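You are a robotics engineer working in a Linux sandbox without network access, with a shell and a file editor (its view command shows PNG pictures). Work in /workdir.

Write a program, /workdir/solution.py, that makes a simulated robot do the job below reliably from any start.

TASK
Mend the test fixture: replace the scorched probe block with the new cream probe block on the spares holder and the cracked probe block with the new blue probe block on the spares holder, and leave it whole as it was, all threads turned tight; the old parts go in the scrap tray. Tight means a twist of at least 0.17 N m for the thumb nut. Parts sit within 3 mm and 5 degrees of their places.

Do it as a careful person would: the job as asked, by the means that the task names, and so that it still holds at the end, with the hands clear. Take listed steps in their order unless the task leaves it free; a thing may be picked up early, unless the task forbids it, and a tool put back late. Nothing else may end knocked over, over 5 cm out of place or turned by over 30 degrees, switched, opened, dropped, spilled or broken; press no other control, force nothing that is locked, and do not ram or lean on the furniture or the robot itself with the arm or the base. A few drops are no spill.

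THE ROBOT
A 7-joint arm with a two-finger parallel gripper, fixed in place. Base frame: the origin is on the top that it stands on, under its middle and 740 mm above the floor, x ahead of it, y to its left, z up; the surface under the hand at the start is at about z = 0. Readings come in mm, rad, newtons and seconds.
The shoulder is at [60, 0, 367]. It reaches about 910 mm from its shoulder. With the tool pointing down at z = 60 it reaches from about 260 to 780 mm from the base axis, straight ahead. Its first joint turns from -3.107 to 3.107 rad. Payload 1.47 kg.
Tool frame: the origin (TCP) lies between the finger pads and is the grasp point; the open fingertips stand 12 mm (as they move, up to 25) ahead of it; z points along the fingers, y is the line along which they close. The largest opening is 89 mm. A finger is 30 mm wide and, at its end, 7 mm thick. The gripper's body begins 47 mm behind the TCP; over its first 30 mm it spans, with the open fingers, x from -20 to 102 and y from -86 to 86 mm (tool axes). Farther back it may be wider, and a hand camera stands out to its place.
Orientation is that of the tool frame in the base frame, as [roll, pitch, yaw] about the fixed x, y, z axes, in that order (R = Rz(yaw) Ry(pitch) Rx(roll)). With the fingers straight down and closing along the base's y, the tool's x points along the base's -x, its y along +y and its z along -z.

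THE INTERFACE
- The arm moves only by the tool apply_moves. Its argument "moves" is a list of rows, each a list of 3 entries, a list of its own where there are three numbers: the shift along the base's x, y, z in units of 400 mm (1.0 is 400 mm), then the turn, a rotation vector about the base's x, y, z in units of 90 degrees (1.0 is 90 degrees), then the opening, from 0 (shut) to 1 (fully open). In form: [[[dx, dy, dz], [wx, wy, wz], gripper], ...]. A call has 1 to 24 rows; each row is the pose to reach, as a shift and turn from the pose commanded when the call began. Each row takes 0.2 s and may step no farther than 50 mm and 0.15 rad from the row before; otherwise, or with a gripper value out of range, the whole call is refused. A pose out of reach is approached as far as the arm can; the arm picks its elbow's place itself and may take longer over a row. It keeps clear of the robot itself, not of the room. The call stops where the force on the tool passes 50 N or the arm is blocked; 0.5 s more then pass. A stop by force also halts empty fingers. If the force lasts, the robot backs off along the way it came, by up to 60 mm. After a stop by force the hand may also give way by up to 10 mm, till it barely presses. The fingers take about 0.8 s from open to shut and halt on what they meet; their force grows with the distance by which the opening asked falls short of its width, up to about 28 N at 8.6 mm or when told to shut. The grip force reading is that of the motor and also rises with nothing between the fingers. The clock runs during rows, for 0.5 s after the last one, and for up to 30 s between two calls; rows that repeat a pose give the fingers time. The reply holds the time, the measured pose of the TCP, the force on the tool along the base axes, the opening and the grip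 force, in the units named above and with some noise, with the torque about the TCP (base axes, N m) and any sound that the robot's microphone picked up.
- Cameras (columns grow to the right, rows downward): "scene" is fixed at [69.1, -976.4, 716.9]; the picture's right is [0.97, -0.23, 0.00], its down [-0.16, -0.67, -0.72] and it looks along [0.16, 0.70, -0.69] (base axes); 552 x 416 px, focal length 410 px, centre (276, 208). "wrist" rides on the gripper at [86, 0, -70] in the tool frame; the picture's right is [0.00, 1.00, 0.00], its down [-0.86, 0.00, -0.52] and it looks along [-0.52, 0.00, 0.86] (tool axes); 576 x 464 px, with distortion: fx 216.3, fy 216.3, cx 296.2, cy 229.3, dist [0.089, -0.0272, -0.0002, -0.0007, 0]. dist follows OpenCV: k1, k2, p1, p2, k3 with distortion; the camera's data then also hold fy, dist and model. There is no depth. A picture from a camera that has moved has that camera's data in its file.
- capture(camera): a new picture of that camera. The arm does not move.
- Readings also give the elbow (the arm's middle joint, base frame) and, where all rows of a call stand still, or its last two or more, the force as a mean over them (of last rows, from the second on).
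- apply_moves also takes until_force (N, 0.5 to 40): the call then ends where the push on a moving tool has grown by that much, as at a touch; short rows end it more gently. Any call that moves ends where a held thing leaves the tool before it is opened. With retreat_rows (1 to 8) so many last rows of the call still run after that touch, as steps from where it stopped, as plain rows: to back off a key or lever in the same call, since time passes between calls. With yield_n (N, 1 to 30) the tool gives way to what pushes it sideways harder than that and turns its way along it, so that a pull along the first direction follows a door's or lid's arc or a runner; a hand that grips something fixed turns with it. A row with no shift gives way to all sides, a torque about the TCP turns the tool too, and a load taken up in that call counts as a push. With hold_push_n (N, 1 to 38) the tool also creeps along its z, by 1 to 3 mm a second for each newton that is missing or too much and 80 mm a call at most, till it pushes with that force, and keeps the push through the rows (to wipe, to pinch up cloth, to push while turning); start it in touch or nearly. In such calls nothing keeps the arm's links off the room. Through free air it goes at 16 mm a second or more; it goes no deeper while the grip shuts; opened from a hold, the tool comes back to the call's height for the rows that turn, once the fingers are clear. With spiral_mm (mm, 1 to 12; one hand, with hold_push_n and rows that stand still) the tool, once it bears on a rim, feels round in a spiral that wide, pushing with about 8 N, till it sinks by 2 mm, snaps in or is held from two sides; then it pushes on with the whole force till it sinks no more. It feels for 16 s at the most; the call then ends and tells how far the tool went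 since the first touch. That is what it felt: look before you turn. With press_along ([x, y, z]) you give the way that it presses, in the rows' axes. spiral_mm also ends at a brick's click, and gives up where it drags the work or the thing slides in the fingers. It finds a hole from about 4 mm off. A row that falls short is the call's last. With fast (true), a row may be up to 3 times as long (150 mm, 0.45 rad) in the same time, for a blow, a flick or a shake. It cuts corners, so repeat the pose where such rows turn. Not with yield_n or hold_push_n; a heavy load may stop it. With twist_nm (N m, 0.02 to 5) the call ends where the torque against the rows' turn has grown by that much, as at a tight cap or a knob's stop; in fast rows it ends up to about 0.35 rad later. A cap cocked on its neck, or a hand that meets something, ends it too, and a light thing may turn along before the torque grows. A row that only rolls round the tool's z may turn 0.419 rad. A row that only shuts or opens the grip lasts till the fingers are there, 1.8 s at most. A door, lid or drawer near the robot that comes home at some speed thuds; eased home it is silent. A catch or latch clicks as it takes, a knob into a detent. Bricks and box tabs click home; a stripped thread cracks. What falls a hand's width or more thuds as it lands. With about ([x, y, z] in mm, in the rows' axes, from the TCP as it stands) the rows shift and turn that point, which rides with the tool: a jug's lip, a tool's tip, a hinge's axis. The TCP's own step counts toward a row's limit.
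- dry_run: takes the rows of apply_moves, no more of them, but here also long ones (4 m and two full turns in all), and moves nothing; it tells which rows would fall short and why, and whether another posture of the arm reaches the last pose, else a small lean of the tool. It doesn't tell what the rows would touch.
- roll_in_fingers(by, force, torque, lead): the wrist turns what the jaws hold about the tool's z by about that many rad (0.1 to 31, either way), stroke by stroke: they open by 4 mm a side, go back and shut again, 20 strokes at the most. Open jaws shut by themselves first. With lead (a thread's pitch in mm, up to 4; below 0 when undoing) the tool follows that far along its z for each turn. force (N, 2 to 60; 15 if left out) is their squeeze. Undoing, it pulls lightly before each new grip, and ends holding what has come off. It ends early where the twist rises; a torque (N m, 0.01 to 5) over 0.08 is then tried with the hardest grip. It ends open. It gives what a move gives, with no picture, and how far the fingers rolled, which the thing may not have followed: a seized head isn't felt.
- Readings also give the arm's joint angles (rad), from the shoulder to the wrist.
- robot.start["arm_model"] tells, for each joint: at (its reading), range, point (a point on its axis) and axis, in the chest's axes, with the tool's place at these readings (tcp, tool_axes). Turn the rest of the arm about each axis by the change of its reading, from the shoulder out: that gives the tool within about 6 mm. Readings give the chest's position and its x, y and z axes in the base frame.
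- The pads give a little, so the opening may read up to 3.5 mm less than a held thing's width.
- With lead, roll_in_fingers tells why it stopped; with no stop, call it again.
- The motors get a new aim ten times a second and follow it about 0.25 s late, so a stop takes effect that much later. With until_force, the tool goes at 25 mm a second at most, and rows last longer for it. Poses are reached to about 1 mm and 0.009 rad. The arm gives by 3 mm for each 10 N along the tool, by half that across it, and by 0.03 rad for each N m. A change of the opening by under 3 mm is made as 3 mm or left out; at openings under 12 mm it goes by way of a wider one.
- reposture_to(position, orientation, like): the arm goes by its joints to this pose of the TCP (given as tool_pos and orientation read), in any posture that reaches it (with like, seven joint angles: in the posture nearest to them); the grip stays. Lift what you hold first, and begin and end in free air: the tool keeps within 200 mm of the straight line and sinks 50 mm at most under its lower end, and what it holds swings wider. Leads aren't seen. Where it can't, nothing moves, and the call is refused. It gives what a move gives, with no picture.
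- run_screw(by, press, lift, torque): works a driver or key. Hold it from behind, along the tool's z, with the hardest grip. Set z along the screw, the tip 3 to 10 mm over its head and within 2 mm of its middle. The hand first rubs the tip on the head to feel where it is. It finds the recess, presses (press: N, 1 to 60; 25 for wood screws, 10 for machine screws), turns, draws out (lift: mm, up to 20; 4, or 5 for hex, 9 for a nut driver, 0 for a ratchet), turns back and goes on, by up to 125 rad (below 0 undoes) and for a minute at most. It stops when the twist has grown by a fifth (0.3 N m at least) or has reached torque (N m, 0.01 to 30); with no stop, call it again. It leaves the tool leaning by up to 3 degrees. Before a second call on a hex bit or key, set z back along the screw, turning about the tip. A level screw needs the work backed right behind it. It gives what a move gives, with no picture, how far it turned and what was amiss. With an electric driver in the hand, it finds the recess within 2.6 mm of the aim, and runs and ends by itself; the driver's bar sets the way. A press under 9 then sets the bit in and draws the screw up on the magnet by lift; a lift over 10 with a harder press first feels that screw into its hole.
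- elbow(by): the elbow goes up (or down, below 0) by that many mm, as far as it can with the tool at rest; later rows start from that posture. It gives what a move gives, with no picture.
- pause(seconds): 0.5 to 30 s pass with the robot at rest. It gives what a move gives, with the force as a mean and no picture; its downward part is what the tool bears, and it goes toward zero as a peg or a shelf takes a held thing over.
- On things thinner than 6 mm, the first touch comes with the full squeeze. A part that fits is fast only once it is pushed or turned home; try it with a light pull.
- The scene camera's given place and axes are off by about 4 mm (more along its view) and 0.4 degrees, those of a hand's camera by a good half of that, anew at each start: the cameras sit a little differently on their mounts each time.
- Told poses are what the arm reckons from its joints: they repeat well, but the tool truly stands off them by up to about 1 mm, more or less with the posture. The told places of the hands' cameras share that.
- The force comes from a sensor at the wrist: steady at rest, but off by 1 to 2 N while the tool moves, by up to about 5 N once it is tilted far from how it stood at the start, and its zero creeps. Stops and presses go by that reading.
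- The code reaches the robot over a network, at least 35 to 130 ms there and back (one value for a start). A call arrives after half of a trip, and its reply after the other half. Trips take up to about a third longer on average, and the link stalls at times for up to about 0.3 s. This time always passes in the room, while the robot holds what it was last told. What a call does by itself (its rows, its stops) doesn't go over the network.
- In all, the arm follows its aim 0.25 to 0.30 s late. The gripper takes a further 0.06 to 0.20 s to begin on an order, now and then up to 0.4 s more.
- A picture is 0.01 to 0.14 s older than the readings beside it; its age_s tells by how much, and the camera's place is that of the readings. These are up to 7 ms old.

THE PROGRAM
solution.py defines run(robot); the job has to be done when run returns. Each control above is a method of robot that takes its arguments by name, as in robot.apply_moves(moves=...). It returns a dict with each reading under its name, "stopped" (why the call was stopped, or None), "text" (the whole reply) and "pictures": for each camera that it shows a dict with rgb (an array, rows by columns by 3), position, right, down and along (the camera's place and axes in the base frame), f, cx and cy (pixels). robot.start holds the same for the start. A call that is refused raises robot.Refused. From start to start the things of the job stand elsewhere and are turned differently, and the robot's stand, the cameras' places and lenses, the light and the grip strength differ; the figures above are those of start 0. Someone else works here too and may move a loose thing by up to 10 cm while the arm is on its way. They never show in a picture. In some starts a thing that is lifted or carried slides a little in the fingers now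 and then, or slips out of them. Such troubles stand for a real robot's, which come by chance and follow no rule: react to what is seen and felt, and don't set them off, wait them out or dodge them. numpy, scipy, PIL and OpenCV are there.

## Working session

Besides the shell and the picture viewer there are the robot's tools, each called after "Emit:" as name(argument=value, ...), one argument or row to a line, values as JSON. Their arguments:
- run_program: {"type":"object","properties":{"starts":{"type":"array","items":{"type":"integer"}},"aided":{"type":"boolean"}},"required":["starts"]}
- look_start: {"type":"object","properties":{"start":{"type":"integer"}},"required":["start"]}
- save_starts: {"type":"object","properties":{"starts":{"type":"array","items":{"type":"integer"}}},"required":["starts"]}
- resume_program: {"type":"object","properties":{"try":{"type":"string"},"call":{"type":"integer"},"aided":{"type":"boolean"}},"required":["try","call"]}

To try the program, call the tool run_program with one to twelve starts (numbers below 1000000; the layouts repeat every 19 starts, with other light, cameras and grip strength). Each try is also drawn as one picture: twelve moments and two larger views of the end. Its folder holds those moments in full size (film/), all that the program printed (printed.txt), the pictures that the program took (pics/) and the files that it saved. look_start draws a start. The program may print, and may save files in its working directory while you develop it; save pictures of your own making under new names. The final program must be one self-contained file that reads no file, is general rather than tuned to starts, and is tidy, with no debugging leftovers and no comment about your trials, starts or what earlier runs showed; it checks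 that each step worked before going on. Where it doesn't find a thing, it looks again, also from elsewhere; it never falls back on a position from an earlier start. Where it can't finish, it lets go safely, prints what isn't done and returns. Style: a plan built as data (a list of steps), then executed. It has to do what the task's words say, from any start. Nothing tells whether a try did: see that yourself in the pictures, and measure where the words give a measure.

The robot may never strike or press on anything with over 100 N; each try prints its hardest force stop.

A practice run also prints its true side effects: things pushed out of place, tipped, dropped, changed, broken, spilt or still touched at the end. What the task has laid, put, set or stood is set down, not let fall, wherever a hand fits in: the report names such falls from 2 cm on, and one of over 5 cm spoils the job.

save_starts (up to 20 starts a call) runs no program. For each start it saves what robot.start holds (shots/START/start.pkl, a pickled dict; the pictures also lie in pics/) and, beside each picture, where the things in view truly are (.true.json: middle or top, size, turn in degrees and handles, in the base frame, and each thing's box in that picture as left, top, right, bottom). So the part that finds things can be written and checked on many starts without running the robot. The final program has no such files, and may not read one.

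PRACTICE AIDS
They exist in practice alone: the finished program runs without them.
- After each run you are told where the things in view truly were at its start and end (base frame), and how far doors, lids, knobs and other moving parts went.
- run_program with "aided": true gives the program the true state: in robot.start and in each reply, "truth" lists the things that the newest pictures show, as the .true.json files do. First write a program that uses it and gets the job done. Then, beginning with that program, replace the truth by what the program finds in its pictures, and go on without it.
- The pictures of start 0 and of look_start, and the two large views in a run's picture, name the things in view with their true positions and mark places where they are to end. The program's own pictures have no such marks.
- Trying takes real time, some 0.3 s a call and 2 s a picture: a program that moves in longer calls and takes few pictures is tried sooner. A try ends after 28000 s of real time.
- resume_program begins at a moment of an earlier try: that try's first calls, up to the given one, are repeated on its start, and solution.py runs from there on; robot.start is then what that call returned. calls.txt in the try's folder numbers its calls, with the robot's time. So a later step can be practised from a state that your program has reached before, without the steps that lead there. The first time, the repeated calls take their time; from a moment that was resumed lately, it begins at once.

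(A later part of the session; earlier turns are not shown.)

View /workdir/runs/046_start1006/film.png

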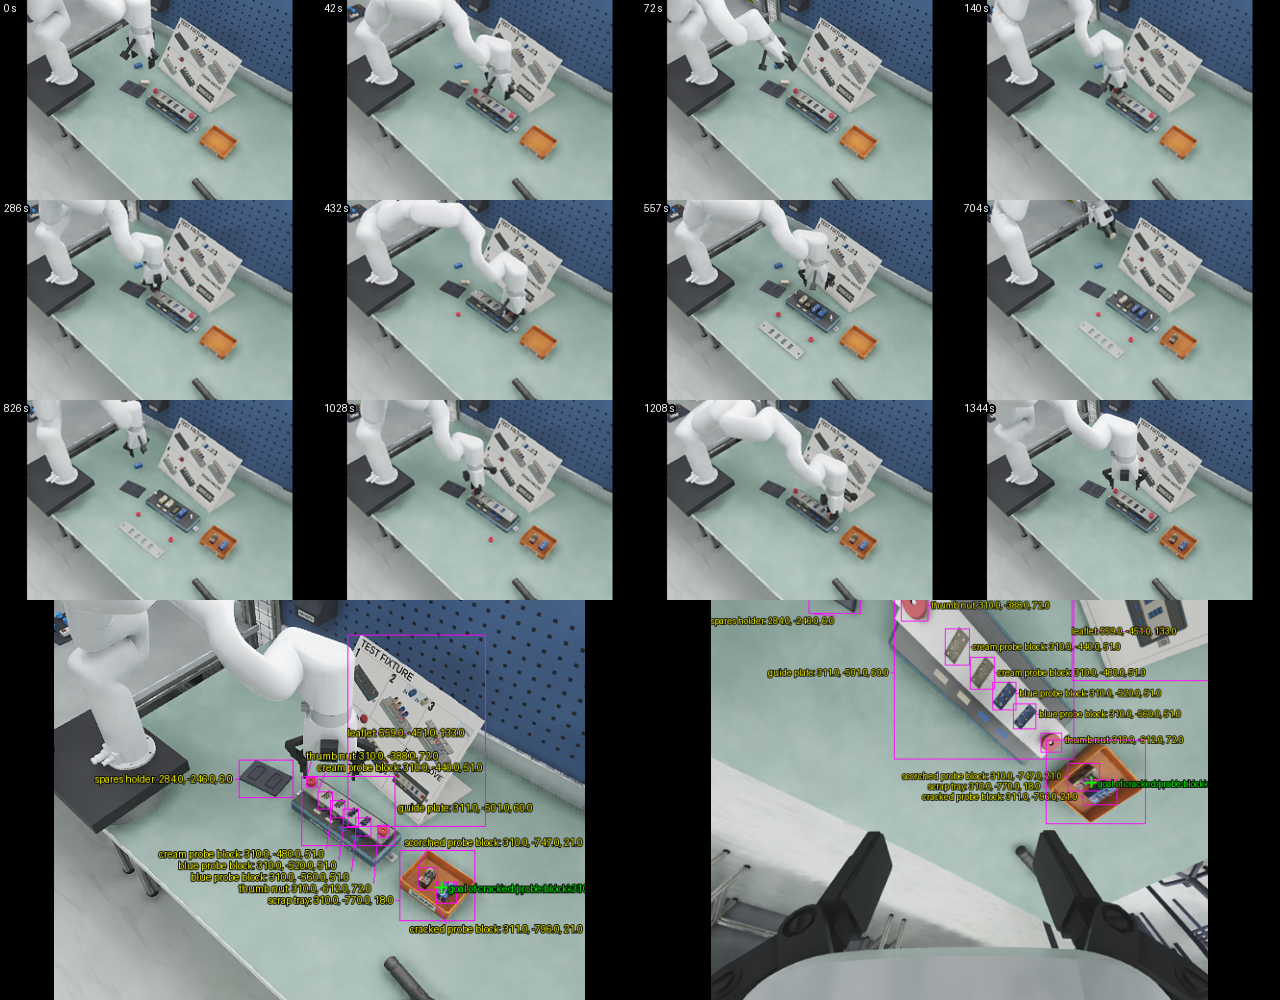

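```bash
cd /workdir; cat src/c_arm.py
```

```text
# ------------------------------------------------------------------- the arm

FULL_OPENING = 88.8
STROKE = 4.0
SHOULDER = np.array([60.0, 0.0])
WRIST_CAMERA = np.array([86.0, 0.0, -70.0])
STAND = [(np.eye(4), prism) for prism in (
    box(-150, 140, -140, 212, 0, 102),
    Prism(circle(68, *SHOULDER, sides=12), 100, 430),
    Prism(circle(40, -120, 168, sides=8), 100, 900))]
HAND_BODY = [box(-22, 22, -86, 86, -100, -47), box(-40, 40, -55, 55, -150, -62),
             box(58, 104, -25, 25, -105, -47), box(30, 80, -15, 15, -165, -100),
             box(-72, -35, -28, 28, -165, -95), box(-50, 50, -50, 50, -300, -150)]
HAND_BODY_SKIN = skin(HAND_BODY, 25)


def tip_depth(opening):
    """How far the fingertips stand ahead of the TCP."""
    return float(np.interp(opening, (0, 12, 24, 32, 44, 50, 58, 70, 89),
                           (24.6, 25.4, 25.3, 24.9, 23.7, 23.1, 21.6, 18.9, 12.3)))


def fingers(opening):
    tip, half = tip_depth(opening), opening / 2
    steps = ((15, 6.5, 18, 0), (15, 11, 40, 18), (18, 17, 52, 40), (18, 36, 72, 52))
    return [box(-x, x, side * half, side * (half + thick), tip - back, tip - front)
            for x, thick, back, front in steps for side in (-1, 1)]


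@functools.lru_cache(maxsize=64)
def finger_skin(opening):
    return skin(fingers(opening), 8)


def bearing_of(position):
    return np.arctan2(position[1] - SHOULDER[1], position[0] - SHOULDER[0])


def split_hand_pose(T):
    """Heading and lean, as hand_pose takes them."""
    lean = swing(-UP, T[:3, 2])
    upright = turned(T, -lean)
    return np.arctan2(-upright[1, 0], -upright[0, 0]), lean


class Arm:
    """Moves the tool through absolute poses and keeps the latest readings."""

    def __init__(self, robot):
        self.robot = robot
        self.reading = robot.start
        self.opening = min(FULL_OPENING, self.width)
        model, chest = robot.start["arm_model"], np.array(robot.start["chest position"])
        self.rest, self.limits = np.array(model["at"]), np.array(model["range"])
        self.axes = np.array([unit(axis) for axis in model["axis"]])
        self.pivots = np.array(model["point"]) + chest
        self.rest_pose = pose(np.array(model["tcp"]) + chest, np.array(model["tool_axes"]).T)
        self.missed = []
        self.resync()

    @property
    def tool(self):
        turn = Rotation.from_euler("xyz", self.reading["orientation"]).as_matrix()
        return pose(self.reading["tool_pos"], turn)

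    @property
    def width(self):
        return self.reading["gripper_width"]

    @property
    def joints(self):
        return np.array(self.reading["joint angles"])

    def resync(self):
        """Take the measured pose as the commanded one; later readings refine it."""
        self.aim, self.trust = self.tool, 1

    def chain(self, q):
        """The tool's pose and the joints' axes and pivots at the given joint angles."""
        link, axes, pivots = np.eye(4), [], []
        for axis, pivot, angle in zip(self.axes, self.pivots, q - self.rest):
            axes.append(link[:3, :3] @ axis)
            pivots.append(carry(link, pivot))
            link = link @ pose(pivot, axis * angle) @ pose(-pivot)
        return link @ self.rest_pose, np.array(axes), np.array(pivots)

    def links(self):
        """The arm as stout bars between its joints, as (pose, prism)."""
        tool, _, pivots = self.chain(self.joints)
        ends = np.r_[pivots[1::2], [tool[:3, 3]]]
        return [(pose(a, swing(UP, b - a)), box(-90, 90, -90, 90, -70, norm(b - a) + 40))
                for a, b in zip(ends, ends[1:])]

    def joints_for(self, T):
        """Joint angles for a pose with the elbow up, or None if it is out of reach."""
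        if any(gap(T, miss) < 30 and norm(turn_between(T, miss)) < 0.25 for miss in self.missed):
            return None
        bearing = bearing_of(T[:3, 3])
        q = np.array([bearing, 0.3, 0, 2.1, 0, 0.8, wrap(bearing - split_hand_pose(T)[0] - np.pi)])
        free = [0, 1, 3, 4, 5, 6]
        for _ in range(30):
            tool, axes, pivots = self.chain(q)
            error = np.r_[T[:3, 3] - tool[:3, 3], 200 * turn_between(tool, T)]
            if np.abs(error).max() < 1:
                q[6] = wrap(q[6])
                return q if q[3] > 0.7 else None
            J = np.c_[np.cross(axes, tool[:3, 3] - pivots), 200 * axes][free].T
            step = np.linalg.solve(J.T @ J + 100 * np.eye(6), J.T @ error)
            q[free] += step / max(1, np.abs(step).max() / 0.4)
            q[:6] = np.clip(q[:6], self.limits[:6, 0] + 0.07, self.limits[:6, 1] - 0.07)
        return None

    def reaches(self, T):
        q = self.joints_for(T)
        return q is not None and abs(q[6]) < 2.95

    def rows(self, poses):
        return [[((T[:3, 3] - self.aim[:3, 3]) / 400).tolist(),
                 (turn_between(self.aim, T) / (np.pi / 2)).tolist(),
                 float(self.opening / FULL_OPENING)] for T in poses]

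    def follow(self, poses, **options):
        """Go through the poses; returns why the arm stopped short, or None."""
        for first in range(0, len(poses), 20):
            part = poses[first:first + 20]
            self.reading = self.robot.apply_moves(moves=self.rows(part), **options)
            if self.reading["stopped"] or gap(self.tool, part[-1]) > 8:
                self.resync()
                return self.reading["stopped"] or "it ended elsewhere"
            self.aim = part[-1]
        self.trust += 1
        self.aim = turned(shifted(self.aim, (self.tool - self.aim)[:3, 3] / self.trust),
                          turn_between(self.aim, self.tool) / self.trust)
        return None

    def line_to(self, goal, step):
        shift, turn = goal[:3, 3] - self.aim[:3, 3], turn_between(self.aim, goal)
        count = int(max(norm(shift) / step, norm(turn) / 0.12)) + 1
        return [shifted(turned(self.aim, turn * k / count), shift * k / count)
                for k in range(1, count + 1)]

    def go(self, poses):
        """A move through free air that has to arrive."""
        stop = self.follow(poses + poses[-1:])
        if stop:
            if "force" not in stop and "left the tool" not in stop:
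                self.missed.append(poses[-1])
            raise Trouble(f"a move did not arrive: {stop}")

    def move(self, goal, step=20):
        self.go(self.line_to(goal, step))

    def feel(self, goal, force, slack, step=3):
        """Go straight toward the goal; False if something stops the tool more than slack short.

        The force reading wavers in motion, so a stop counts only when it comes twice at one place.
        """
        short = np.inf
        while gap(self.tool, goal) < short - 1.5:
            short = gap(self.tool, goal)
            stop = self.follow(self.line_to(goal, step) + [goal], until_force=force)
            if stop and "left the tool" in stop:
                raise Trouble("the part left the fingers")
            if not stop or gap(self.tool, goal) < slack:
                return True
        return False

    def set_opening(self, opening):
        self.opening = min(opening, FULL_OPENING)
        self.follow([self.aim] * 3)

    def call(self, control, **arguments):
        """Use one of the robot's own routines."""
        self.reading = getattr(self.robot, control)(**arguments)
        self.resync()
        return self.reading

    def stroke(self, place, sense, torque):
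        """Wind the open hand back about the vertical through a place, then grip and turn.

        The stroke stays well inside the wrist's range. Returns why it ended early, if it did.
        """
        start = hand_pose(place, bearing_of(place) - np.pi + sense * STROKE / 2)
        legs = self.legs_through([(start, 0)])
        if legs is None:
            raise Trouble("the hand cannot wind back")
        self.go(legs[0])
        if gap(self.tool, start) > 2:
            raise Trouble("the hand is off the stud")
        self.call("roll_in_fingers", by=sense * STROKE, force=20, torque=torque, lead=sense * PITCH)
        self.opening = self.width
        return self.reading["stopped"] or ""

    def sweep(self, start, goal, roll, inward):
        """Poses that swing round the shoulder to the goal, and the wrist's roll there.

        Midway the hand is drawn in by up to the given distance.
        """
        def coordinates(T):
            heading, lean = split_hand_pose(T)
            radius = norm(T[:2, 3] - SHOULDER)
            return np.array([radius, bearing_of(T[:3, 3]), T[2, 3], heading, *lean])

        if np.allclose(start, goal):
            return [goal], roll
        joints = self.joints_for(goal)
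        if joints is None:
            return None, roll
        a = coordinates(start)
        change = coordinates(goal) - a
        unwound = change[1] - (joints[6] - roll)
        change[3] = unwound + wrap(change[3] - unwound)
        length = norm([abs(change[0]) + np.pi * inward, change[1] * (a[0] + max(change[0], 0)), change[2]])
        count = int(max(length / 35, (abs(change[3]) + norm(change[4:])) / 0.13)) + 1
        poses = []
        for k in range(1, count + 1):
            radius, bearing, z, heading, *lean = a + change * k / count
            radius -= np.clip(radius - 250, 0, inward) * np.sin(np.pi * k / count)
            xy = SHOULDER + radius * np.array([np.cos(bearing), np.sin(bearing)])
            poses.append(hand_pose((*xy, z), heading, lean))
        return poses, joints[6]

    def legs_through(self, stops):
        """The legs from here through stops given as (pose, inward), or None if out of reach."""
        legs, start, roll = [], self.aim, self.joints[6]
        for stop, inward in stops:
            leg, roll = self.sweep(start, stop, roll, inward)
            start = stop
            if leg is None:
                return None
            legs.append(leg)
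        return legs

    def reposture(self, joints, splits=3):
        """Go by the joints to these angles; a way that is refused is taken in two halves."""
        goal = self.chain(joints)[0]
        try:
            self.call("reposture_to", position=goal[:3, 3].tolist(), like=joints.tolist(),
                      orientation=Rotation.from_matrix(goal[:3, :3]).as_euler("xyz").tolist())
        except self.robot.Refused:
            if not splits:
                raise
            self.reposture((self.joints + joints) / 2, splits - 1)
            self.reposture(joints, splits - 1)

    def twisted(self):
        """Whether the upper arm is rolled far aside, or the forearm or wrist is near its stop."""
        return bool(np.any(np.abs(self.joints[2::2]) > (0.5, 2.7, 2.98)))

    def raise_elbow(self):
        bearing = bearing_of(self.aim[:3, 3])
        aside = (np.array(self.reading["elbow"][:2]) - SHOULDER) @ (-np.sin(bearing), np.cos(bearing))
        if abs(aside) > 70:
            self.call("elbow", by=200)
```

```bash
cd /workdir; awk 'NR>=225 && NR<=320' runs/046_start1006/calls.txt | cut -c1-200; ls runs/046_start1006/pics | head -5;  ls runs/046_start1006/pics | wc -l
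```

```text
225 635.9 s capture
226 636.2 s capture
227 636.4 s capture
228 638.2 s apply_moves
229 642.0 s apply_moves
230 643.2 s apply_moves
231 643.4 s capture
232 644.4 s apply_moves
233 647.0 s apply_moves
234 648.6 s apply_moves
235 650.9 s apply_moves
236 650.9 s capture
237 652.1 s apply_moves
238 656.8 s apply_moves
239 657.6 s apply_moves
240 659.4 s reposture_to
241 660.6 s apply_moves
242 662.1 s pause
243 662.2 s capture
244 662.3 s capture
245 664.2 s apply_moves
246 665.5 s apply_moves
247 667.0 s pause
248 667.1 s capture
249 667.1 s capture
250 669.0 s apply_moves
251 672.1 s apply_moves
252 673.3 s apply_moves
253 673.4 s capture
254 674.5 s apply_moves
255 677.6 s apply_moves
256 679.0 s apply_moves
257 680.8 s apply_moves
258 680.9 s capture
259 682.0 s apply_moves
260 684.6 s apply_moves
261 686.3 s elbow
262 687.5 s apply_moves
263 687.6 s capture
264 688.6 s apply_moves
265 691.2 s apply_moves
266 692.9 s apply_moves
267 695.1 s apply_moves
268 695.1 s capture
269 696.5 s apply_moves
270 701.1 s apply_moves
271 703.8 s apply_moves
272 705.2 s apply_moves
273 705.2 s capture
274 706.4 s apply_moves
275 709.3 s apply_moves
276 710.7 s apply_moves
277 712.6 s apply_moves
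278 712.6 s capture
279 713.7 s apply_moves
280 715.5 s apply_moves
281 716.5 s elbow
282 717.6 s apply_moves
283 717.6 s capture
284 718.7 s apply_moves
285 721.3 s apply_moves
286 722.9 s apply_moves
287 725.2 s apply_moves
288 725.2 s capture
289 726.7 s apply_moves
290 731.3 s apply_moves
291 733.1 s apply_moves
292 734.3 s apply_moves
293 734.4 s capture
294 735.5 s apply_moves
295 737.5 s apply_moves
296 739.0 s apply_moves
297 741.0 s apply_moves
298 742.8 s apply_moves
299 742.9 s capture
300 743.0 s capture
301 744.3 s apply_moves
302 746.5 s apply_moves
303 747.6 s apply_moves
304 747.6 s capture
305 749.7 s apply_moves
306 754.3 s apply_moves
307 755.4 s apply_moves
308 755.4 s capture
309 779.0 s apply_moves
310 783.6 s apply_moves
311 784.5 s elbow
312 785.5 s apply_moves
313 785.6 s capture
314 786.6 s apply_moves
315 789.2 s apply_moves
316 790.9 s apply_moves
317 793.1 s apply_moves
318 793.2 s capture
319 794.4 s apply_moves
320 797.1 s apply_moves
000_scene.json
000_scene.png
000_wrist.json
000_wrist.png
001_scene.json
196
```

```bash
cd /workdir; cat src/f_bench.py
```

```text
# ----------------------------------------------------------------- the bench

CLUTTER_TOP = 50
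CELL = 5
CELLS = np.stack(np.meshgrid(*[np.arange(-900, 901, CELL)] * 2, [0], indexing="ij"), -1)[:, :, 0]


def backed(tool, distance):
    return tool @ pose((0, 0, -distance))


class Part:
    """A movable part: where it was last seen, and where it belongs in the fixture."""

    def __init__(self, kind, colour, home=None):
        self.kind, self.colour = kind, colour
        self.pose = self.home = home
        self.lost = home is None
        self.damaged = False

    def solids(self):
        return [] if self.lost else [(self.pose, prism) for prism in self.kind.solids]


class Bench:
    """What is known of the bench, and safe ways to move and look over it."""

    def __init__(self, robot):
        self.robot, self.arm = robot, Arm(robot)
        pictures = robot.start["pictures"]
        self.scene_camera = told_camera(pictures["scene"])
        self.mount = inv(self.arm.tool) @ told_camera(pictures["wrist"])
        self.fixture = self.leaflet = self.tray = None
        self.parts = {}
        self.held = self.in_hand = None
        self.bare = np.zeros(CELLS.shape[:2], bool)
        self.room = np.zeros(CELLS.shape[:2], np.float32)
        self.chance = np.random.default_rng(0)
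        self.variety = 0.0

    def look(self, camera="wrist"):
        picture = self.robot.capture(camera=camera)["pictures"][camera]
        if camera == "scene":
            return View(picture, self.scene_camera)
        return View(picture, self.arm.tool @ self.mount, self.arm.tool, self.arm.width)

    def varied(self, costs):
        """The costs' order; after a trouble it is stirred, so that another way is tried."""
        return np.argsort(np.asarray(costs) + self.variety * self.chance.random(len(costs)))

    def enough(self, share, wanted):
        """Whether a fit is good enough; after many troubles somewhat less will do."""
        return share > wanted * (1 - 0.06 * self.variety)

    def other_parts(self, without):
        return [solid for part in self.parts.values() if part not in (without, self.held)
                for solid in part.solids()]

    def furniture(self):
        """The large things that are known, as (pose, prism)."""
        things = ((self.fixture, FIXTURE), (self.leaflet, [LEAFLET]), (self.tray, TRAY_WALLS))
        return STAND + [(T, prism) for T, prisms in things if T is not None for prism in prisms]

    def things(self, without=None):
        return self.furniture() + self.other_parts(without)

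    def obstacles(self, without=None):
        """The things, the table, and all that lies behind the leaflet."""
        if self.leaflet is None:
            return self.things(without) + [TABLE]
        far = max(carry(inv(self.fixture) @ self.leaflet, LEAFLET.corners)[:, 1], key=abs)
        wall = (self.fixture, box(-2000, 2000, far, 9 * far, 0, 2000))
        return self.things(without) + [TABLE, wall]

    def over_fixture(self, point):
        return bool(np.all(np.abs(carry(inv(self.fixture), point)[:2]) < (136, 56)))

    def map_room(self):
        """Look with both cameras where the mat is bare; what they cannot see stays as last seen."""
        views = [self.look("scene"), self.look()]
        for view in (views[0].without(self.things() + self.arm.links()), views[1].without(self.things())):
            self.bare &= view.read(view.open, view.project(CELLS)) < 0.9
        for view in views:
            self.bare |= view.sample("mat", CELLS, unseen=0) > 0.4
        taken = cv2.morphologyEx((~self.bare).astype(np.uint8), cv2.MORPH_OPEN, np.ones((3, 3)))
        for T, prism in self.things():
            cells = (carry(T, prism.corners)[:, 1::-1] - CELLS[0, 0, 0]) / CELL
            cv2.fillConvexPoly(taken, cv2.convexHull(np.round(cells).astype(np.int32)), 1)
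        self.room = CELL * cv2.distanceTransform(1 - taken, cv2.DIST_L2, 5)
        return views

    def room_at(self, points):
        return View.read(self.room, (np.asarray(points)[..., 1::-1] - CELLS[0, 0, 0]) / CELL)

    def hand_skin(self, *openings):
        """Points on the hand with what it holds, or else at the given openings, in the tool's frame."""
        if self.held:
            return np.r_[HAND_BODY_SKIN, finger_skin(round(self.arm.width)), carry(self.in_hand, self.held.kind.skin)]
        return np.concatenate([HAND_BODY_SKIN] + [finger_skin(round(opening)) for opening in openings])

    def path_to(self, goal):
        """The legs of a clear path: up, over and down, no higher than is needed."""
        arm, obstacles = self.arm, self.obstacles()
        leaving, arriving = self.hand_skin(arm.width), self.hand_skin(arm.opening)
        crossing = self.hand_skin(*np.linspace(0, max(arm.width, arm.opening), 4))

        def clear(poses, points):
            between = [a + (b - a) * share for a, b in zip(poses, poses[1:]) for share in (1 / 3, 2 / 3)]
            return clearance(np.concatenate([carry(T, points) for T in poses + between]), obstacles)

        def lowest(T):
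            return carry(T, crossing)[:, 2].min()

        def raised(T, height, way):
            toward_shoulder = unit([*(SHOULDER - T[:2, 3]), 0])
            ways = UP, T[:3, 2] / T[2, 2], UP + 0.5 * toward_shoulder
            return shifted(T, ways[way] * max(0, height - lowest(T)))

        at_start, at_goal = clear([arm.aim], leaving), clear([goal], arriving)
        for need, way, height, inward in itertools.product(
                (10, 3), range(3), (55, 92, 130, 200, 300), (0, 100, 220)):
            legs = arm.legs_through([(raised(arm.aim, height, way), 0),
                                     (raised(goal, height, way), inward), (goal, 0)])
            if (legs and min(map(lowest, legs[1])) > CLUTTER_TOP
                    and clear(legs[0][-1:] + legs[1], crossing) > need
                    and clear([arm.aim] + legs[0], leaving) > min(need, at_start - 1)
                    and clear(legs[1][-1:] + legs[2], arriving) > min(need, at_goal - 1)):
                return legs
        return None

    def take_path(self, legs):
        """Follow a path; empty fingers take their new opening only on its middle leg."""
        arm, opening = self.arm, self.arm.opening
        if not self.held:
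            arm.opening = min(arm.width, FULL_OPENING)
        arm.go(legs[0])
        arm.opening = opening
        arm.go(legs[1])
        self.straighten_arm()
        arm.go(legs[2])

    def straighten_arm(self):
        """Untwist the arm where there is room for that; else only raise the elbow."""
        arm, here = self.arm, self.arm.aim
        for rise in (30, 90, 150) if arm.twisted() else ():
            goal = shifted(here, rise * UP)
            joints = arm.joints_for(goal)
            if joints is None or abs(joints[6]) > 3.0:
                continue
            swept = np.concatenate([carry(arm.chain(q)[0], self.hand_skin(0, arm.width))
                                    for q in np.linspace(arm.joints, joints, 16)[1:]])
            if swept[:, 2].min() > CLUTTER_TOP and clearance(swept, self.obstacles()) > 20:
                with contextlib.suppress(self.robot.Refused):
                    arm.reposture(joints)
                arm.move(here)
                break
        arm.raise_elbow()

    def travel(self, goal):
        legs = self.path_to(goal)
        if legs is None:
            raise Trouble("there is no clear way")
        self.take_path(legs)

    def go_to_first(self, poses, costs):
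        """Go to the cheapest of the poses that the hand can get to with room to spare."""
        points, obstacles = self.hand_skin(self.arm.opening), self.obstacles()
        for k in self.varied(costs):
            body = carry(poses[k], points)
            if body[:, 2].min() > CLUTTER_TOP and clearance(body, obstacles) > 11 and self.arm.reaches(poses[k]):
                legs = self.path_to(poses[k])
                if legs:
                    return self.take_path(legs)
        raise Trouble("there is no place to look from")

    def look_at(self, spot, distance, unlike=(), part=None, heading=None, aside=35):
        """A wrist picture of a spot about so far ahead of the TCP, from a new direction."""
        if not self.held:
            self.arm.opening = FULL_OPENING
        bearing, now = bearing_of(spot), split_hand_pose(self.arm.aim)[0]
        inward = np.array([-np.sin(bearing), np.cos(bearing), 0])
        poses, costs = [], []
        for turn, lean, shift, farther in itertools.product(
                np.arange(12) * np.pi / 6, (0, 0.3, -0.3, 0.55, -0.55), (0, -25, 35), (0, 25, 60, 130)):
            wanted = now if heading is None else heading
            T = hand_pose((0, 0, 0), wanted + turn, lean * inward)
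            poses.append(shifted(T, spot - carry(T, (aside + shift, 0, distance + farther))))
            roll = abs(wrap(bearing - wanted - turn - np.pi))
            costs.append(abs(wrap(turn)) * (0.15 if heading is None else 1.5) + 0.4 * max(roll - 2, 0)
                         + 1.5 * abs(lean) + abs(shift) / 150 + farther / 70)
        eyes = np.array([carry(T, WRIST_CAMERA) for T in poses])
        costs = np.array(costs) + np.maximum(300 - np.linalg.norm(np.array(poses)[:, :2, 3], axis=1), 0) / 100
        for view in unlike:
            cosines = (eyes - spot) @ unit(view.eye - spot) / np.linalg.norm(eyes - spot, axis=1)
            costs += 5 * np.maximum(0.6 - np.arccos(np.clip(cosines, -1, 1)), 0)
        for T, prism in self.things(part):
            for point in spot + np.c_[circle(14, sides=4), np.zeros(4)]:
                costs += 0.5 * prism.hides(carry(inv(T), eyes), carry(inv(T), point))
        self.go_to_first(poses, costs)
        return self.look()

    def look_alikes(self, part):
        """The known solids that a picture might take for the part."""
        tabs = [(self.fixture, marking(x, TAB_Y, 13, 7, DECK_TOP)) for x in POCKETS]
        others = [solid for other in self.parts.values() if other is not part and other.kind is part.kind
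                  for solid in other.solids()]
        return tabs + others + [(self.leaflet, LEAFLET)]

    def sightings(self, part, view):
        """(spot, height of what it would lie on) for the patches that could be the part."""
        view, middle = view.without(self.look_alikes(part)), -part.kind.lowest(np.eye(4))
        last = (self.fixture if part.pose is None else part.pose)[:3, 3]
        return [(spot, ground) for ground in (0, 12, DECK_TOP, 48, PLATE_TOP)
                for spot in spots_of(part.kind.shape, part.colour, view, ground + middle)
                if self.over_fixture(spot) == (ground >= DECK_TOP)
                and clearance(spot[None], STAND + [(self.leaflet, LEAFLET)]) > 5
                and (norm(spot - self.fixture[:3, 3]) < 600 or norm(spot - last) < 350)]

    def inspect(self, part, spot):
        """Look at a spot from several sides till the part's pose there is beyond doubt."""
        views, guesses, misses = [], [], 0
        for _ in range(7):
            view = self.look_at(spot, 35 + 0.8 * part.kind.size, views[-3:], part)
            seen = sorted(self.sightings(part, view), key=lambda sight: norm(sight[0] - spot))
            if not seen or norm(seen[0][0] - spot) > 150:
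                misses += 1
                if misses == 2:
                    return False
            elif norm(seen[0][0] - spot) > 30 + part.kind.size / 2:
                spot, views, guesses = seen[0][0], [], []
                continue
            elif views:
                search = Search(part.kind, part.colour, views[-3:] + [view], self.look_alikes(part),
                                self.things(part), self.chance)
                T, share, lead = search.result(guesses + [seed for sight in seen if norm(sight[0] - seen[0][0]) < 45
                                                          for seed in search.lying_at(*sight)])
                if self.enough(share, 0.6) and (lead > 0.06 or part.damaged):
                    if part.kind is NUT:  # it is round, so one of its grips can be made level
                        T = T @ flat(0, 0, 0, np.arctan2(T[2, 1], T[2, 0]))
                    last = T if part.pose is None else part.pose
                    part.pose, part.lost = nearest(T, part.kind.spins, last), False
                    return True
                spot, guesses = seen[0][0], guesses + [T]
            views.append(view)
        return False

    def find(self, part):
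        """Find a part: where it was last, else wherever a wider look shows its like."""
        part.lost = True
        near = self.fixture[:3, 3] if part.pose is None else part.pose[:3, 3]
        if part.pose is not None and self.inspect(part, near):
            return
        tried = []
        for x, y in ((None, None), (-200, -120), (-150, 100), (150, -120), (150, 100)):
            self.look_at(near * (1, 1, 0) if x is None else carry(self.fixture, (x, y, 0)), 280)
            seen = [sight for view in self.map_room() for sight in self.sightings(part, view)]
            for spot, ground in sorted(seen, key=lambda sight: norm(sight[0] - near) + 5 * sight[1]):
                if all(norm(spot - old) > 45 for old in tried):
                    tried.append(spot)
                    if self.inspect(part, spot):
                        return
        raise Trouble("the part is nowhere to be seen")

    def stays(self, part, view, freedom=LYING):
        """Whether a view shows a resting part where it is thought to be; that pose is then refined."""
        things = self.things(part)
        T, share = fit(part.kind.shape, part.pose, [view], (5, 4, 3, 2, 1.5), freedom, hiders=things)
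        rolled = not part.damaged and pin_evidence(part.kind, T, [view], things) < -0.15
        if rolled or not self.enough(share, 0.45) or gap(T, part.pose) > 4:
            return False
        part.pose = T
        return True

    def confirm(self, part, view, freedom=LYING):
        if not self.stays(part, view, freedom):
            part.lost = True
            raise Trouble("the part is not where it was expected")
```

```bash
cd /workdir; cat src/g_handling.py
```

```text
# ------------------------------------------------------------ handling parts

PLAY = 10
APPROACH = 35


@functools.cache
def grasps_of(kind):
    """(tool pose in the part's frame, width, cost) for every way to grip a kind of part."""
    return [(turn @ pose(turn=(0, np.pi + pitch, 0)) @ pose((offset, 0, depth - tip_depth(width))),
             width, cost + 0.3 * rank + 1.5 * abs(offset) / max(kind.offsets))
            for turn, width, cost in kind.grips for rank, depth in enumerate(kind.depths)
            for offset in kind.offsets for pitch in np.arange(24) * np.pi / 12]


def awkwardness(tools):
    """A cost for leaning the tool and for rolling the wrist; infinite if it leans too far."""
    lean = np.arccos(np.clip(-tools[:, 2, 2], -1, 1))
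    roll = np.abs(wrap(bearing_of(tools[:, :3, 3].T) - np.arctan2(tools[:, 1, 0], tools[:, 0, 0])))
    return np.where(lean < 1.1, 1.5 * lean + 0.1 * roll + 0.5 * np.maximum(roll - 2.3, 0), np.inf)


class Planner:
    """Chooses how to grip a part so that it can be both taken up and set down."""

    def __init__(self, bench, part):
        self.bench, self.part = bench, part
        self.obstacles = bench.obstacles(part)
        self.grasps = grasps_of(part.kind)
        self.margin = -1 if bench.held is part else 1
        self.verdicts, self.dead_ends = {}, set()

    def fits(self, tool, width):
        """Whether the hand can work at this pose, and come to it and leave it."""
        key = (*np.round(tool[:3] * (30, 30, 30, 2)).ravel(), width)
        if key not in self.verdicts:
            points = np.r_[finger_skin(width), finger_skin(width + PLAY), HAND_BODY_SKIN]
            body, arm = carry(tool, HAND_BODY_SKIN), self.bench.arm
            away = [shifted(tool, APPROACH * UP), backed(tool, APPROACH)]
            self.verdicts[key] = (
                body[:, 2].min() > 6 and carry(tool, points)[:, 2].min() > self.margin
                and np.all((body[:, 2] > CLUTTER_TOP) | (self.bench.room_at(body) > 0))
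                and all(arm.reaches(T) for T in away + [tool])
                and clearance(carry(tool, points), self.obstacles) > self.margin
                and clearance(body, self.obstacles) > 6
                and all(clearance(carry(T, points), self.obstacles) > 4 for T in away))
        return self.verdicts[key]

    def delivers(self, target, tool, width):
        """Whether the part, gripped so, can be let go at a target."""
        return self.fits(shifted(target @ tool, self.part.kind.fall * UP), width)

    def pairs(self, start, grasps, targets, square=False):
        """Each target with the best grasp that suits it and the start (None if held), the best first."""
        tools = np.array([grasp[0] for grasp in grasps])
        costs = np.array([grasp[2] for grasp in grasps]) + (0 if start is None else awkwardness(start @ tools))
        if square:
            costs = np.where(tools[:, 2, 2] < -0.997, costs, np.inf)
        costs = np.array([costs + extra + 1.5 * awkwardness(T @ tools) for T, extra in targets])
        for k in self.bench.varied(costs.ravel())[:np.isfinite(costs).sum()]:
            row, column = divmod(k, len(grasps))
            if np.isfinite(costs[row, column]):
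                (tool, width, _), target = grasps[column], targets[row][0]
                if start is not None and not self.fits(start @ tool, width):
                    costs[:, column] = np.inf
                elif self.delivers(target, tool, width):
                    costs[row] = np.inf
                    yield grasps[column], target

    def route(self, start, grasps, targets, square, stages, stops):
        """The first grasp and target of a way to a target with so many stops on the mat."""
        if stops == 0:
            return next(self.pairs(start, grasps, targets, square), None)
        for grasp, stage in itertools.islice(self.pairs(start, grasps, stages), 16):
            if (id(stage), stops) not in self.dead_ends:
                if self.route(stage, self.grasps, targets, square, stages, stops - 1):
                    return grasp, stage
                self.dead_ends.add((id(stage), stops))
        return None

    def cramp(self, shift):
        """How hard the part would be to get at after a shift: near other things, or near the robot."""
        T = shifted(self.part.pose, shift)
        points = carry(T, self.part.kind.skin)
        return (max(0, 30 - clearance(points, self.bench.furniture())) / 10
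                + np.clip(30 - clearance(points, self.bench.things(self.part)), 0, 30) / 25
                + max(0, 330 - norm(T[:2, 3])) / 30)

    def easings(self):
        """The directions and lengths of the shifts that ease the part's cramp, with their costs."""
        now = self.cramp(np.zeros(3))
        for angle, length in itertools.product(np.arange(16) * np.pi / 8, (35, 15)):
            way = flat(0, 0, 0, angle)[:3, 0]
            gain = now - self.cramp(length * way)
            if now > 0 and gain > 0.3 - self.bench.variety / 2 and self.cramp(length * way / 3) < now + 0.1:
                yield angle, length, (self.bench.room_at(self.part.pose[:3, 3] + 80 * way) == 0) - gain

    def push(self):
        """Where the shut fingertips begin and end an easing, and the force that stops them; or None.

        They push the part from behind or, where there is no room for that, drag it by its top.
        """
        part, pushes, costs = self.part, [], []
        heights = carry(part.pose, part.kind.skin)[:, 2]
        leans = [(0, 0, 0)] + [(*lean, 0) for size in (0.45, 0.8) for lean in circle(size, sides=8)]
        for (angle, length, cost), (side, on_top), quarter, lean in itertools.product(
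                self.easings(), ((0, False), (-10, False), (10, False), (0, True)), range(4), leans):
            way, across = flat(0, 0, 0, angle)[:3, :2].T
            tool = hand_pose(part.pose[:3, 3] + side * across, angle + quarter * np.pi / 2, lean)
            pushes.append((tool, way, length, on_top))
            costs.append(cost + 2 * norm(lean) + abs(side) / 30 + 1.5 * on_top)
        for tool, way, length, on_top in (pushes[k] for k in self.bench.varied(costs)):
            tips = carry(tool, finger_skin(0))
            tips = tips[tips[:, 2] < tips[:, 2].min() + 5]
            height = heights.max() - 3 if on_top else heights.min() + 3
            tool = shifted(tool, (*(tool[:3, 3] - tips.mean(0))[:2], height - tips[:, 2].min()))
            while not on_top and clearance(carry(tool, finger_skin(0)), part.solids()) < 3:
                tool = shifted(tool, -3 * way)
            end = shifted(tool, (length + 3) * way)
            if self.fits(tool, 0) and self.fits(end, 0):
                return tool, end, 14 if on_top else 5
        return None


class Handler(Bench):
    """Takes parts up and sets them down."""

    def free_places(self, kind, turn, near, margin, inner=330):
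        """The best few poses for a part on bare mat within easy reach, with their costs."""
        cells = CELLS[::3, ::3].reshape(-1, 3)
        radius = np.linalg.norm(cells, axis=1)
        cells = cells[(radius > inner) & (radius < 640)]
        room = self.room_at(cells[:, None] + carry(turn, kind.shape.probes)).min(1)
        costs = np.linalg.norm(cells - near, axis=1) / 200 + (np.maximum(margin - room, 0) / 40) ** 2
        places = []
        for k in self.varied(costs):
            if room[k] > 25 and all(norm(cells[k, :2] - T[:2, 3]) > 0.7 * margin for T, _ in places):
                places.append((kind.resting(turn, *cells[k, :2]), costs[k]))
                if len(places) == 4:
                    break
        return places

    def stages(self, part):
        """For a few roomy pieces of mat, the poses in which a part can wait there for a better grip.

        The hand can lean far only at some distance from the shoulder.
        """
        self.map_room()
        near, square = 500 * unit(part.pose[:3, 3] * (1, 1, 0)), flat(0, 0, 0, yaw_of(self.fixture))
        return [[(part.kind.resting(square @ spin @ rest, *T[:2, 3]), 1.3 * tilt_of(rest) ** 2)
                 for rest in part.kind.rests for spin in turns(2, 8)]
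                for T, _ in self.free_places(part.kind, square, near, 120, inner=450)]

    def bring(self, part, targets, square=False):
        """Get the part into the fingers so that it can go to one of the targets; returns which."""
        if self.held not in (None, part):
            self.put_away()
        stages = []
        for _ in range(10):
            if part.lost:
                self.find(part)
            planner = Planner(self, part)
            start, grasps = part.pose, planner.grasps
            if self.held:
                start, grasps = None, [(inv(self.in_hand), self.arm.opening + PLAY, 0)]
            route = planner.route(start, grasps, targets, square, [], 0)
            if route and self.held:
                return route[1]
            if not route:
                stages = stages or self.stages(part)
                route = next(filter(None, (planner.route(start, grasps, targets, square, stage, stops)
                                           for stops in (1, 2, 3) for stage in stages)), None)
            if route and self.held:
                self.set_down(route[1], 20)
            elif route:
                self.pick(part, route[0])
            elif self.held:
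                self.put_away()
            else:
                self.nudge(part, planner)
                stages = []
        raise Trouble("the part could not be turned the right way")

    def nudge(self, part, planner):
        """Push a part that no grip suits a little way into the open."""
        push = planner.push()
        if not push:
            part.lost = True
            raise Trouble("no grip suits the part")
        start, end, force = push
        self.arm.opening = 0
        self.travel(shifted(start, APPROACH * UP))
        part.lost = True
        if self.arm.feel(start, force, 3):
            self.arm.feel(end, force, 3)
        self.arm.move(shifted(self.arm.aim, APPROACH * UP), step=8)

    def reach_round(self, part, grasp):
        """Look once more at the part, then put the open fingers round it."""
        tool, width, _ = grasp
        self.arm.opening = width + PLAY
        self.travel(backed(part.pose @ tool, APPROACH))
        self.confirm(part, self.look())
        goal = part.pose @ tool
        self.arm.move(backed(goal, APPROACH - 10))
        if not self.arm.feel(goal, 4, 3):
            part.lost = True
            raise Trouble("the fingers met something on the way to the part")

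    def pick(self, part, grasp):
        self.reach_round(part, grasp)
        self.arm.set_opening(grasp[1] - PLAY)
        if abs(self.arm.width - grasp[1] + 1) > 3.5:
            part.lost = True
            self.arm.set_opening(grasp[1] + PLAY)
            raise Trouble("the fingers did not close on the part")
        self.lift(part)

    def lift(self, part):
        """Draw the gripped part straight up, and see how it sits in the fingers."""
        self.held, self.in_hand = part, inv(self.arm.tool) @ part.pose
        self.in_hand[1, 3] = 0
        if not self.arm.feel(shifted(self.arm.aim, 26 * UP), 12, 3, step=4):
            self.release(None)
            raise Trouble("the part caught on something")
        self.check_grip()

    def note_slip(self):
        """Whether the held part has slipped out; it then counts as lost below the hand."""
        part, arm = self.held, self.arm
        if not part or arm.width > arm.opening + 4:
            return False
        part.pose, part.lost, self.held = arm.tool @ self.in_hand, True, None
        part.pose[2, 3] = 50 if self.over_fixture(part.pose[:3, 3]) else 10
        return True

    def check_grip(self):
        """Measure the held part's place in the fingers; returns the view."""
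        if self.note_slip():
            raise Trouble("the part slipped out")
        part, tool, view = self.held, self.arm.tool, self.look()
        T, share = refit_held(part.kind.shape, tool @ self.in_hand, tool, view)
        if share < 0.35 and not part.damaged:
            self.put_away()
            raise Trouble("the part cannot be made out in the fingers")
        part.pose, self.in_hand = T, inv(tool) @ T
        return view

    def hover(self, target, height):
        """Bring the held part over its target, allowing for any slide in the fingers."""
        self.travel(shifted(target, height * UP) @ inv(self.in_hand))
        view = self.check_grip()
        if not Planner(self, self.held).delivers(target, inv(self.in_hand), self.arm.opening + PLAY):
            raise Trouble("the part has slid too far in the fingers")
        self.arm.move(shifted(target, height * UP) @ inv(self.in_hand), step=8)
        return view

    def lower(self, target, height, force, slack):
        """Lower the held part to a height over its target; False if it stops more than slack above."""
        arrived = self.arm.feel(shifted(target, height * UP) @ inv(self.in_hand), force, slack, step=2)
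        self.held.pose = self.arm.tool @ self.in_hand
        return arrived

    def release(self, target):
        """Open the fingers, draw them back, and see that the part stays at its target, if any."""
        part, self.held = self.held, None
        part.pose, part.lost = self.arm.tool @ self.in_hand, True
        self.arm.set_opening(self.arm.width + PLAY)
        self.arm.move(backed(self.arm.aim, APPROACH), step=8)
        if target is not None:
            part.pose, part.lost = target, False
            self.confirm(part, self.look())

    def set_down(self, target, height):
        self.hover(target, height)
        self.lower(target, -4, 4, 7)
        above = self.held.pose[2, 3] - target[2, 3]
        if above > 13:
            raise Trouble("the part met something before it was down")
        self.release(target if above < 2.5 else None)

    def put_away(self):
        """Set the held part on a roomy piece of mat as it hangs, by touch alone."""
        stages = self.stages(self.held)
        if not stages:
            raise Trouble("there is no free place on the mat")
        spot = stages[0][0][0][:3, 3] * (1, 1, 0)
        turn = bearing_of(spot) - bearing_of(self.arm.aim[:3, 3])
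        tool = hand_pose(spot + UP * (tip_depth(self.arm.width) + 1), split_hand_pose(self.arm.aim)[0] + turn)
        self.travel(shifted(tool, (20 + self.held.kind.size) * UP))
        self.arm.feel(tool, 4, 0, step=2)
        self.release(None)
```

```bash
cd /workdir; cat dev/base.py | head -60; ls runs/046_start1006/pics | tail -130 | grep png | tr '\n' ' '; echo; cat runs/046_start1006/pics/050_wrist.json 2>/dev/null | head -c 900; cat dev/trace.py
```

```text
import glob,pickle,sys,time,json
for _f in sorted(glob.glob('/workdir/src/*.py')): exec(compile(open(_f).read(),_f,'exec'))
np.set_printoptions(suppress=True,linewidth=170,precision=2)
DS=sorted(glob.glob('/workdir/runs/01[12]_start*'))
def L(d,n): return pickle.load(open(f'{d}/{n}.pkl','rb'))
def V(r,mount=np.eye(4)):
    if 'dist' not in r['pic']: return View(r['pic'],told_camera(r['pic']))
    return View(r['pic'],told_camera(r['pic'])@mount,r['tool'],r['width'])
HAND_VIEW=[box(-30,30,-45,45,-60,-52)]
def truthF(d):
    for n in ('fix1','fix0','over0'):
        for t in L(d,n)['truth']:
            if t['name']=='guide plate': return flat(*t['centre'][:2],0,np.radians(t['yaw']))
def draw(view,items,scale=2,reach=2,crop=None,hiders=()):
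    im=cv2.resize((view.rgb*(0.6+0.4*view.open[...,None]))[...,::-1].clip(0,255).astype(np.uint8),None,fx=scale,fy=scale,interpolation=cv2.INTER_CUBIC)
    for sh,T in items:
        P,s,o,c=view.match(sh,T,reach,hiders=hiders)
        for uv,oo,cc in zip(view.project(P),o,c):
            cv2.circle(im,tuple(np.round(((uv+0.5)*scale-0.5)*16).astype(int)),16,(0,255,0) if cc>0.3 and abs(oo)<0.7 else (0,0,255),-1,cv2.LINE_AA,4)
    if crop is not None: im=im[crop[1]*scale:crop[3]*scale,crop[0]*scale:crop[2]*scale]
    return im
def grid(ims,cols,out):
    h=max(i.shape[0] for i in ims); w=max(i.shape[1] for i in ims); W=np.zeros((-(-len(ims)//cols)*h,cols*w,3),np.uint8)
    for k,i in enumerate(ims): W[k//cols*h:k//cols*h+i.shape[0],k%cols*w:k%cols*w+i.shape[1]]=i
    cv2.imwrite(out,W)
def classes(v):
    col=dict(mat=(0,120,0),cream=(0,255,255),blue=(255,80,0),red=(0,0,255),orange=(0,128,255),pale=(200,200,200))
    im=np.zeros(v.rgb.shape,np.float32)
    for k in ('mat','pale','blue','red','orange','cream'): f=v.field(k)[...,None]; im=im*(1-f)+f*np.array(col[k])
    return im.astype(np.uint8)
def S(i,cam='scene'): return pickle.load(open(f'/workdir/shots/{i}/start.pkl','rb'))['pictures'][cam]
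def ST(i): return json.load(open(f'/workdir/shots/{i}/pics/000_scene.true.json'))['things']

def OLD(f,mount=np.eye(4)):
    d=pickle.load(open(f,'rb')); a=d['arm']; p=list(d['pictures'].values())[0]
    T=pose(a['tool_pos'],Rotation.from_euler('xyz',a['orientation']).as_matrix())
    v=View(p,told_camera(p)@mount,T,a['gripper_width']); v.tool=T; return v
def calib(d):
    vs=[V(L(d,f'fix{k}')) for k in range(4)]
    return calibrate(closed_fixture(),truthF(d),vs)[:2]
def zoom(view,T,items,half=45,scale=3,hiders=()):
    c=np.round(view.project(T[:3,3])).astype(int); c=np.clip(c,half,np.array(view.rgb.shape[1::-1])-half)
    return draw(view,items,scale,crop=(c[0]-half,c[1]-half,c[0]+half,c[1]+half),hiders=hiders)
def R(run,n):
    d=pickle.load(open(glob.glob(f'/workdir/runs/{run}/v{n:03d}.pkl')[0],'rb')); p=dict(d['pic'],rgb=cv2.imdecode(d['png'],1))
    v=View(p,d['camera'] if 'camera' in d else told_camera(p)@d['mount'],*((d['tool'],d['width']) if 'dist' in p else ())); v.__dict__.update({k:d[k] for k in d if k not in('png','pic')}); v.raw=p['rgb']; return v
def kind_of(name,colour): return NUT if colour=='red' else PLATE if colour=='pale' else BLOCKS['blue' if colour=='blue' else 'cream']
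class FakeRobot:
    class Refused(Exception): pass
    def __init__(s,i): s.start=pickle.load(open(f'/workdir/shots/{i%19}/start.pkl','rb'))
def JOB(run,n,start=None):
    v=R(run,n); start=int(glob.glob(f'/workdir/runs/{run}')[0].split('start')[1]) if start is None else start
    j=Job(FakeRobot(start)); j.fixture,j.leaflet,j.tray=v.fixture,v.leaflet,v.tray
    for k,(T,h,lost,c) in v.parts.items():
        p=Part(kind_of(k,c),c,h); p.pose=T; p.lost=lost; j.parts[k]=p
        if k in v.held: j.held=p; j.in_hand=v.in_hand
    j.arm.aim=v.tool; j.arm.opening=v.width; q=j.arm.joints_for(v.tool)
    j.arm.reading=dict(j.arm.reading,tool_pos=v.tool[:3,3],orientation=Rotation.from_matrix(v.tool[:3,:3]).as_euler('xyz'),gripper_width=v.width); j.arm.reading['joint angles']=getattr(v,'joints',q); j.room[:]=200
    return j,v
def hand_skin(o): return np.r_[finger_skin(o), HAND_BODY_SKIN]
198_wrist.png 203_wrist.png 207_wrist.png 212_wrist.png 219_wrist.png 223_wrist.png 224_scene.png 228_wrist.png 235_wrist.png 243_wrist.png 248_wrist.png 252_wrist.png 257_wrist.png 264_wrist.png 265_scene.png 266_wrist.png 270_wrist.png 275_wrist.png 282_scene.png 283_wrist.png 287_scene.png 288_wrist.png 292_wrist.png 297_wrist.png 302_wrist.png 307_wrist.png 313_wrist.png 318_wrist.png 323_wrist.png 328_wrist.png 333_wrist.png 340_wrist.png 341_scene.png 345_wrist.png 349_wrist.png 355_wrist.png 360_wrist.png 366_wrist.png 371_wrist.png 377_wrist.png 383_wrist.png 388_wrist.png 392_wrist.png 398_wrist.png 402_wrist.png 406_wrist.png 410_wrist.png 416_wrist.png 420_wrist.png 426_wrist.png 430_wrist.png 435_wrist.png 439_wrist.png 479_wrist.png 484_wrist.png 489_wrist.png 493_wrist.png 532_wrist.png 533_scene.png 537_wrist.png 541_wrist.png 542_scene.png 546_wrist.png 550_wrist.png 554_wrist.png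 


# ---- development tracing (never part of the final program)
import pickle, time, traceback
np.set_printoptions(suppress=True, precision=1, linewidth=200)
_n = [0]; _job = [None]; _log = open('trace.txt', 'w')
def P(*a):
    j = _job[0]; print(f"[{j.arm.reading['clock']:.0f} p{_n[0]}]" if j else '', *a, file=_log, flush=True)
_print = print
def _both(*a, **k):
    _print(*a, **k) if (k or not str(a[0]).startswith('Done')) else None
    if not k: P(*a)
print = _both
def D(T):
    j = _job[0]
    if j.fixture is not None: T = inv(j.fixture) @ T
    return f"{T[:3,3]} yaw {np.degrees(yaw_of(T)):.1f} tilt {np.degrees(tilt_of(T)):.1f}"
class _Spy:
    def __init__(s, r): s.r = r
    def __getattr__(s, k): return getattr(s.r, k)
    def capture(s, **k):
        s.last = s.r.capture(**k); return s.last
_look0 = Bench.look
def _look(self, camera="wrist"):
    _job[0] = self; v = _look0(self, camera)
    r = self.robot.last; picture = r["pictures"][camera]; _n[0] += 1; self.truth = r.get('truth')
    meta = {k: x for k, x in picture.items() if k != 'rgb'}
    pickle.dump(dict(png=cv2.imencode('.png', picture['rgb'])[1], pic=meta, tool=self.arm.tool, width=self.arm.width, camera=v.camera, truth=self.truth, joints=self.arm.reading['joint angles'],
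                     fixture=self.fixture, leaflet=self.leaflet, tray=self.tray, in_hand=self.in_hand,
                     held=[k for k, p in self.parts.items() if p is self.held],
                     parts={k: (p.pose, p.home, p.lost, p.colour) for k, p in self.parts.items()}), open(f'v{_n[0]:03d}.pkl', 'wb'))
    return v
Bench.look = _look
def _wrap(owner, name, show):
    f = owner[name] if isinstance(owner, dict) else getattr(owner, name)
    def g(*a, **k):
        t = time.process_time(); r = f(*a, **k); m = show(r, *a, **k)
        if m: P(name, m, f'({time.process_time()-t:.1f}s)' if time.process_time()-t > 1.5 else '')
        return r
    owner.__setitem__(name, g) if isinstance(owner, dict) else setattr(owner, name, g)
_G = globals()
_wrap(Search, 'result', lambda r, s, seeds: f"{s.colour} n{len(s.views)} s{len(seeds)} {D(r[0])} share {r[1]:.2f} lead {r[2]:.2f}")
_wrap(_G, 'calibrate', lambda r, *a: f"{r[0][:2,3]} {np.degrees(yaw_of(r[0])):.2f} {r[1][:3,3]} share {r[2]:.2f}")
_wrap(_G, 'find_tray', lambda r, *a: 'None' if r is None else D(r))
_wrap(_G, 'refit_tray', lambda r, T, v: f'{D(r[0])} share {r[1]:.2f} n{len(v)}' if T is _job[0].tray else '')
_wrap(_G, 'refit_held', lambda r, s, T, tool, v: f"d {(inv(tool)@r[0]-inv(tool)@T)[:3,3]} {np.degrees(turn_between(inv(tool)@T, inv(tool)@r[0]))} share {r[1]:.2f} kept {_kept[0]:.2f} at {D(r[0])}")
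_fit = fit
def fit(*a, **k):
    r = _fit(*a, **k)
    if len(a) == 5 and 'hiders' in k and a[3] == (5, 4, 3, 2, 1.5): P('confirm', D(r[0]), 'd', (r[0] - a[1])[:3, 3], f'share {r[1]:.2f}')
    if len(a) == 5 and a[4] is GRIPPED: _kept[0] = r[1]
    return r
_kept = [0]
_wrap(Arm, 'feel', lambda r, s, g, f, sl, **k: f"{r} short {(s.tool-g)[:3,3]} F {s.reading['contact_force']} M {s.reading['moment']} {(s.reading['stopped'] or '')[:50]}")
_wrap(Arm, 'call', lambda r, s, c, **k: f"{c} {k.get('by', '')} z {s.tool[2,3]:.1f} w {s.width} j {s.reading['joint angles']} {r['stopped']} { {x: r[x] for x in r if 'roll' in x} }")
_wrap(Arm, 'follow', lambda r, s, p, **k: f"{k} {r} at {D(s.tool)} w {s.width}" if (r and 'until_force' not in k) else '')
_wrap(Arm, 'set_opening', lambda r, s, o: f"{o:.1f} -> {s.width}")
_wrap(Planner, 'route', lambda r, s, st, g, t, sq, sg, n: f"stops {n} " + (f"w {r[0][1]} grasp {r[0][0][:3,3]} to {D(r[1])}" if r else 'None') if (not sg or n) and (r or n != 1 and n != 2) else '')
_run = run
_init = Bench.__init__
def _init2(s, r): _init(s, r); _job[0] = s
Bench.__init__ = _init2
def run(robot):
    try: _run(_Spy(robot))
    except Exception: print(traceback.format_exc())
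    _print('clock', _job[0].arm.reading['clock'], 'pictures', _n[0])
_call1 = Arm.call
def _call2(s, c, **k):
    try: return _call1(s, c, **k)
    except s.robot.Refused as e: P('REFUSED', c, e); raise
Arm.call = _call2
```

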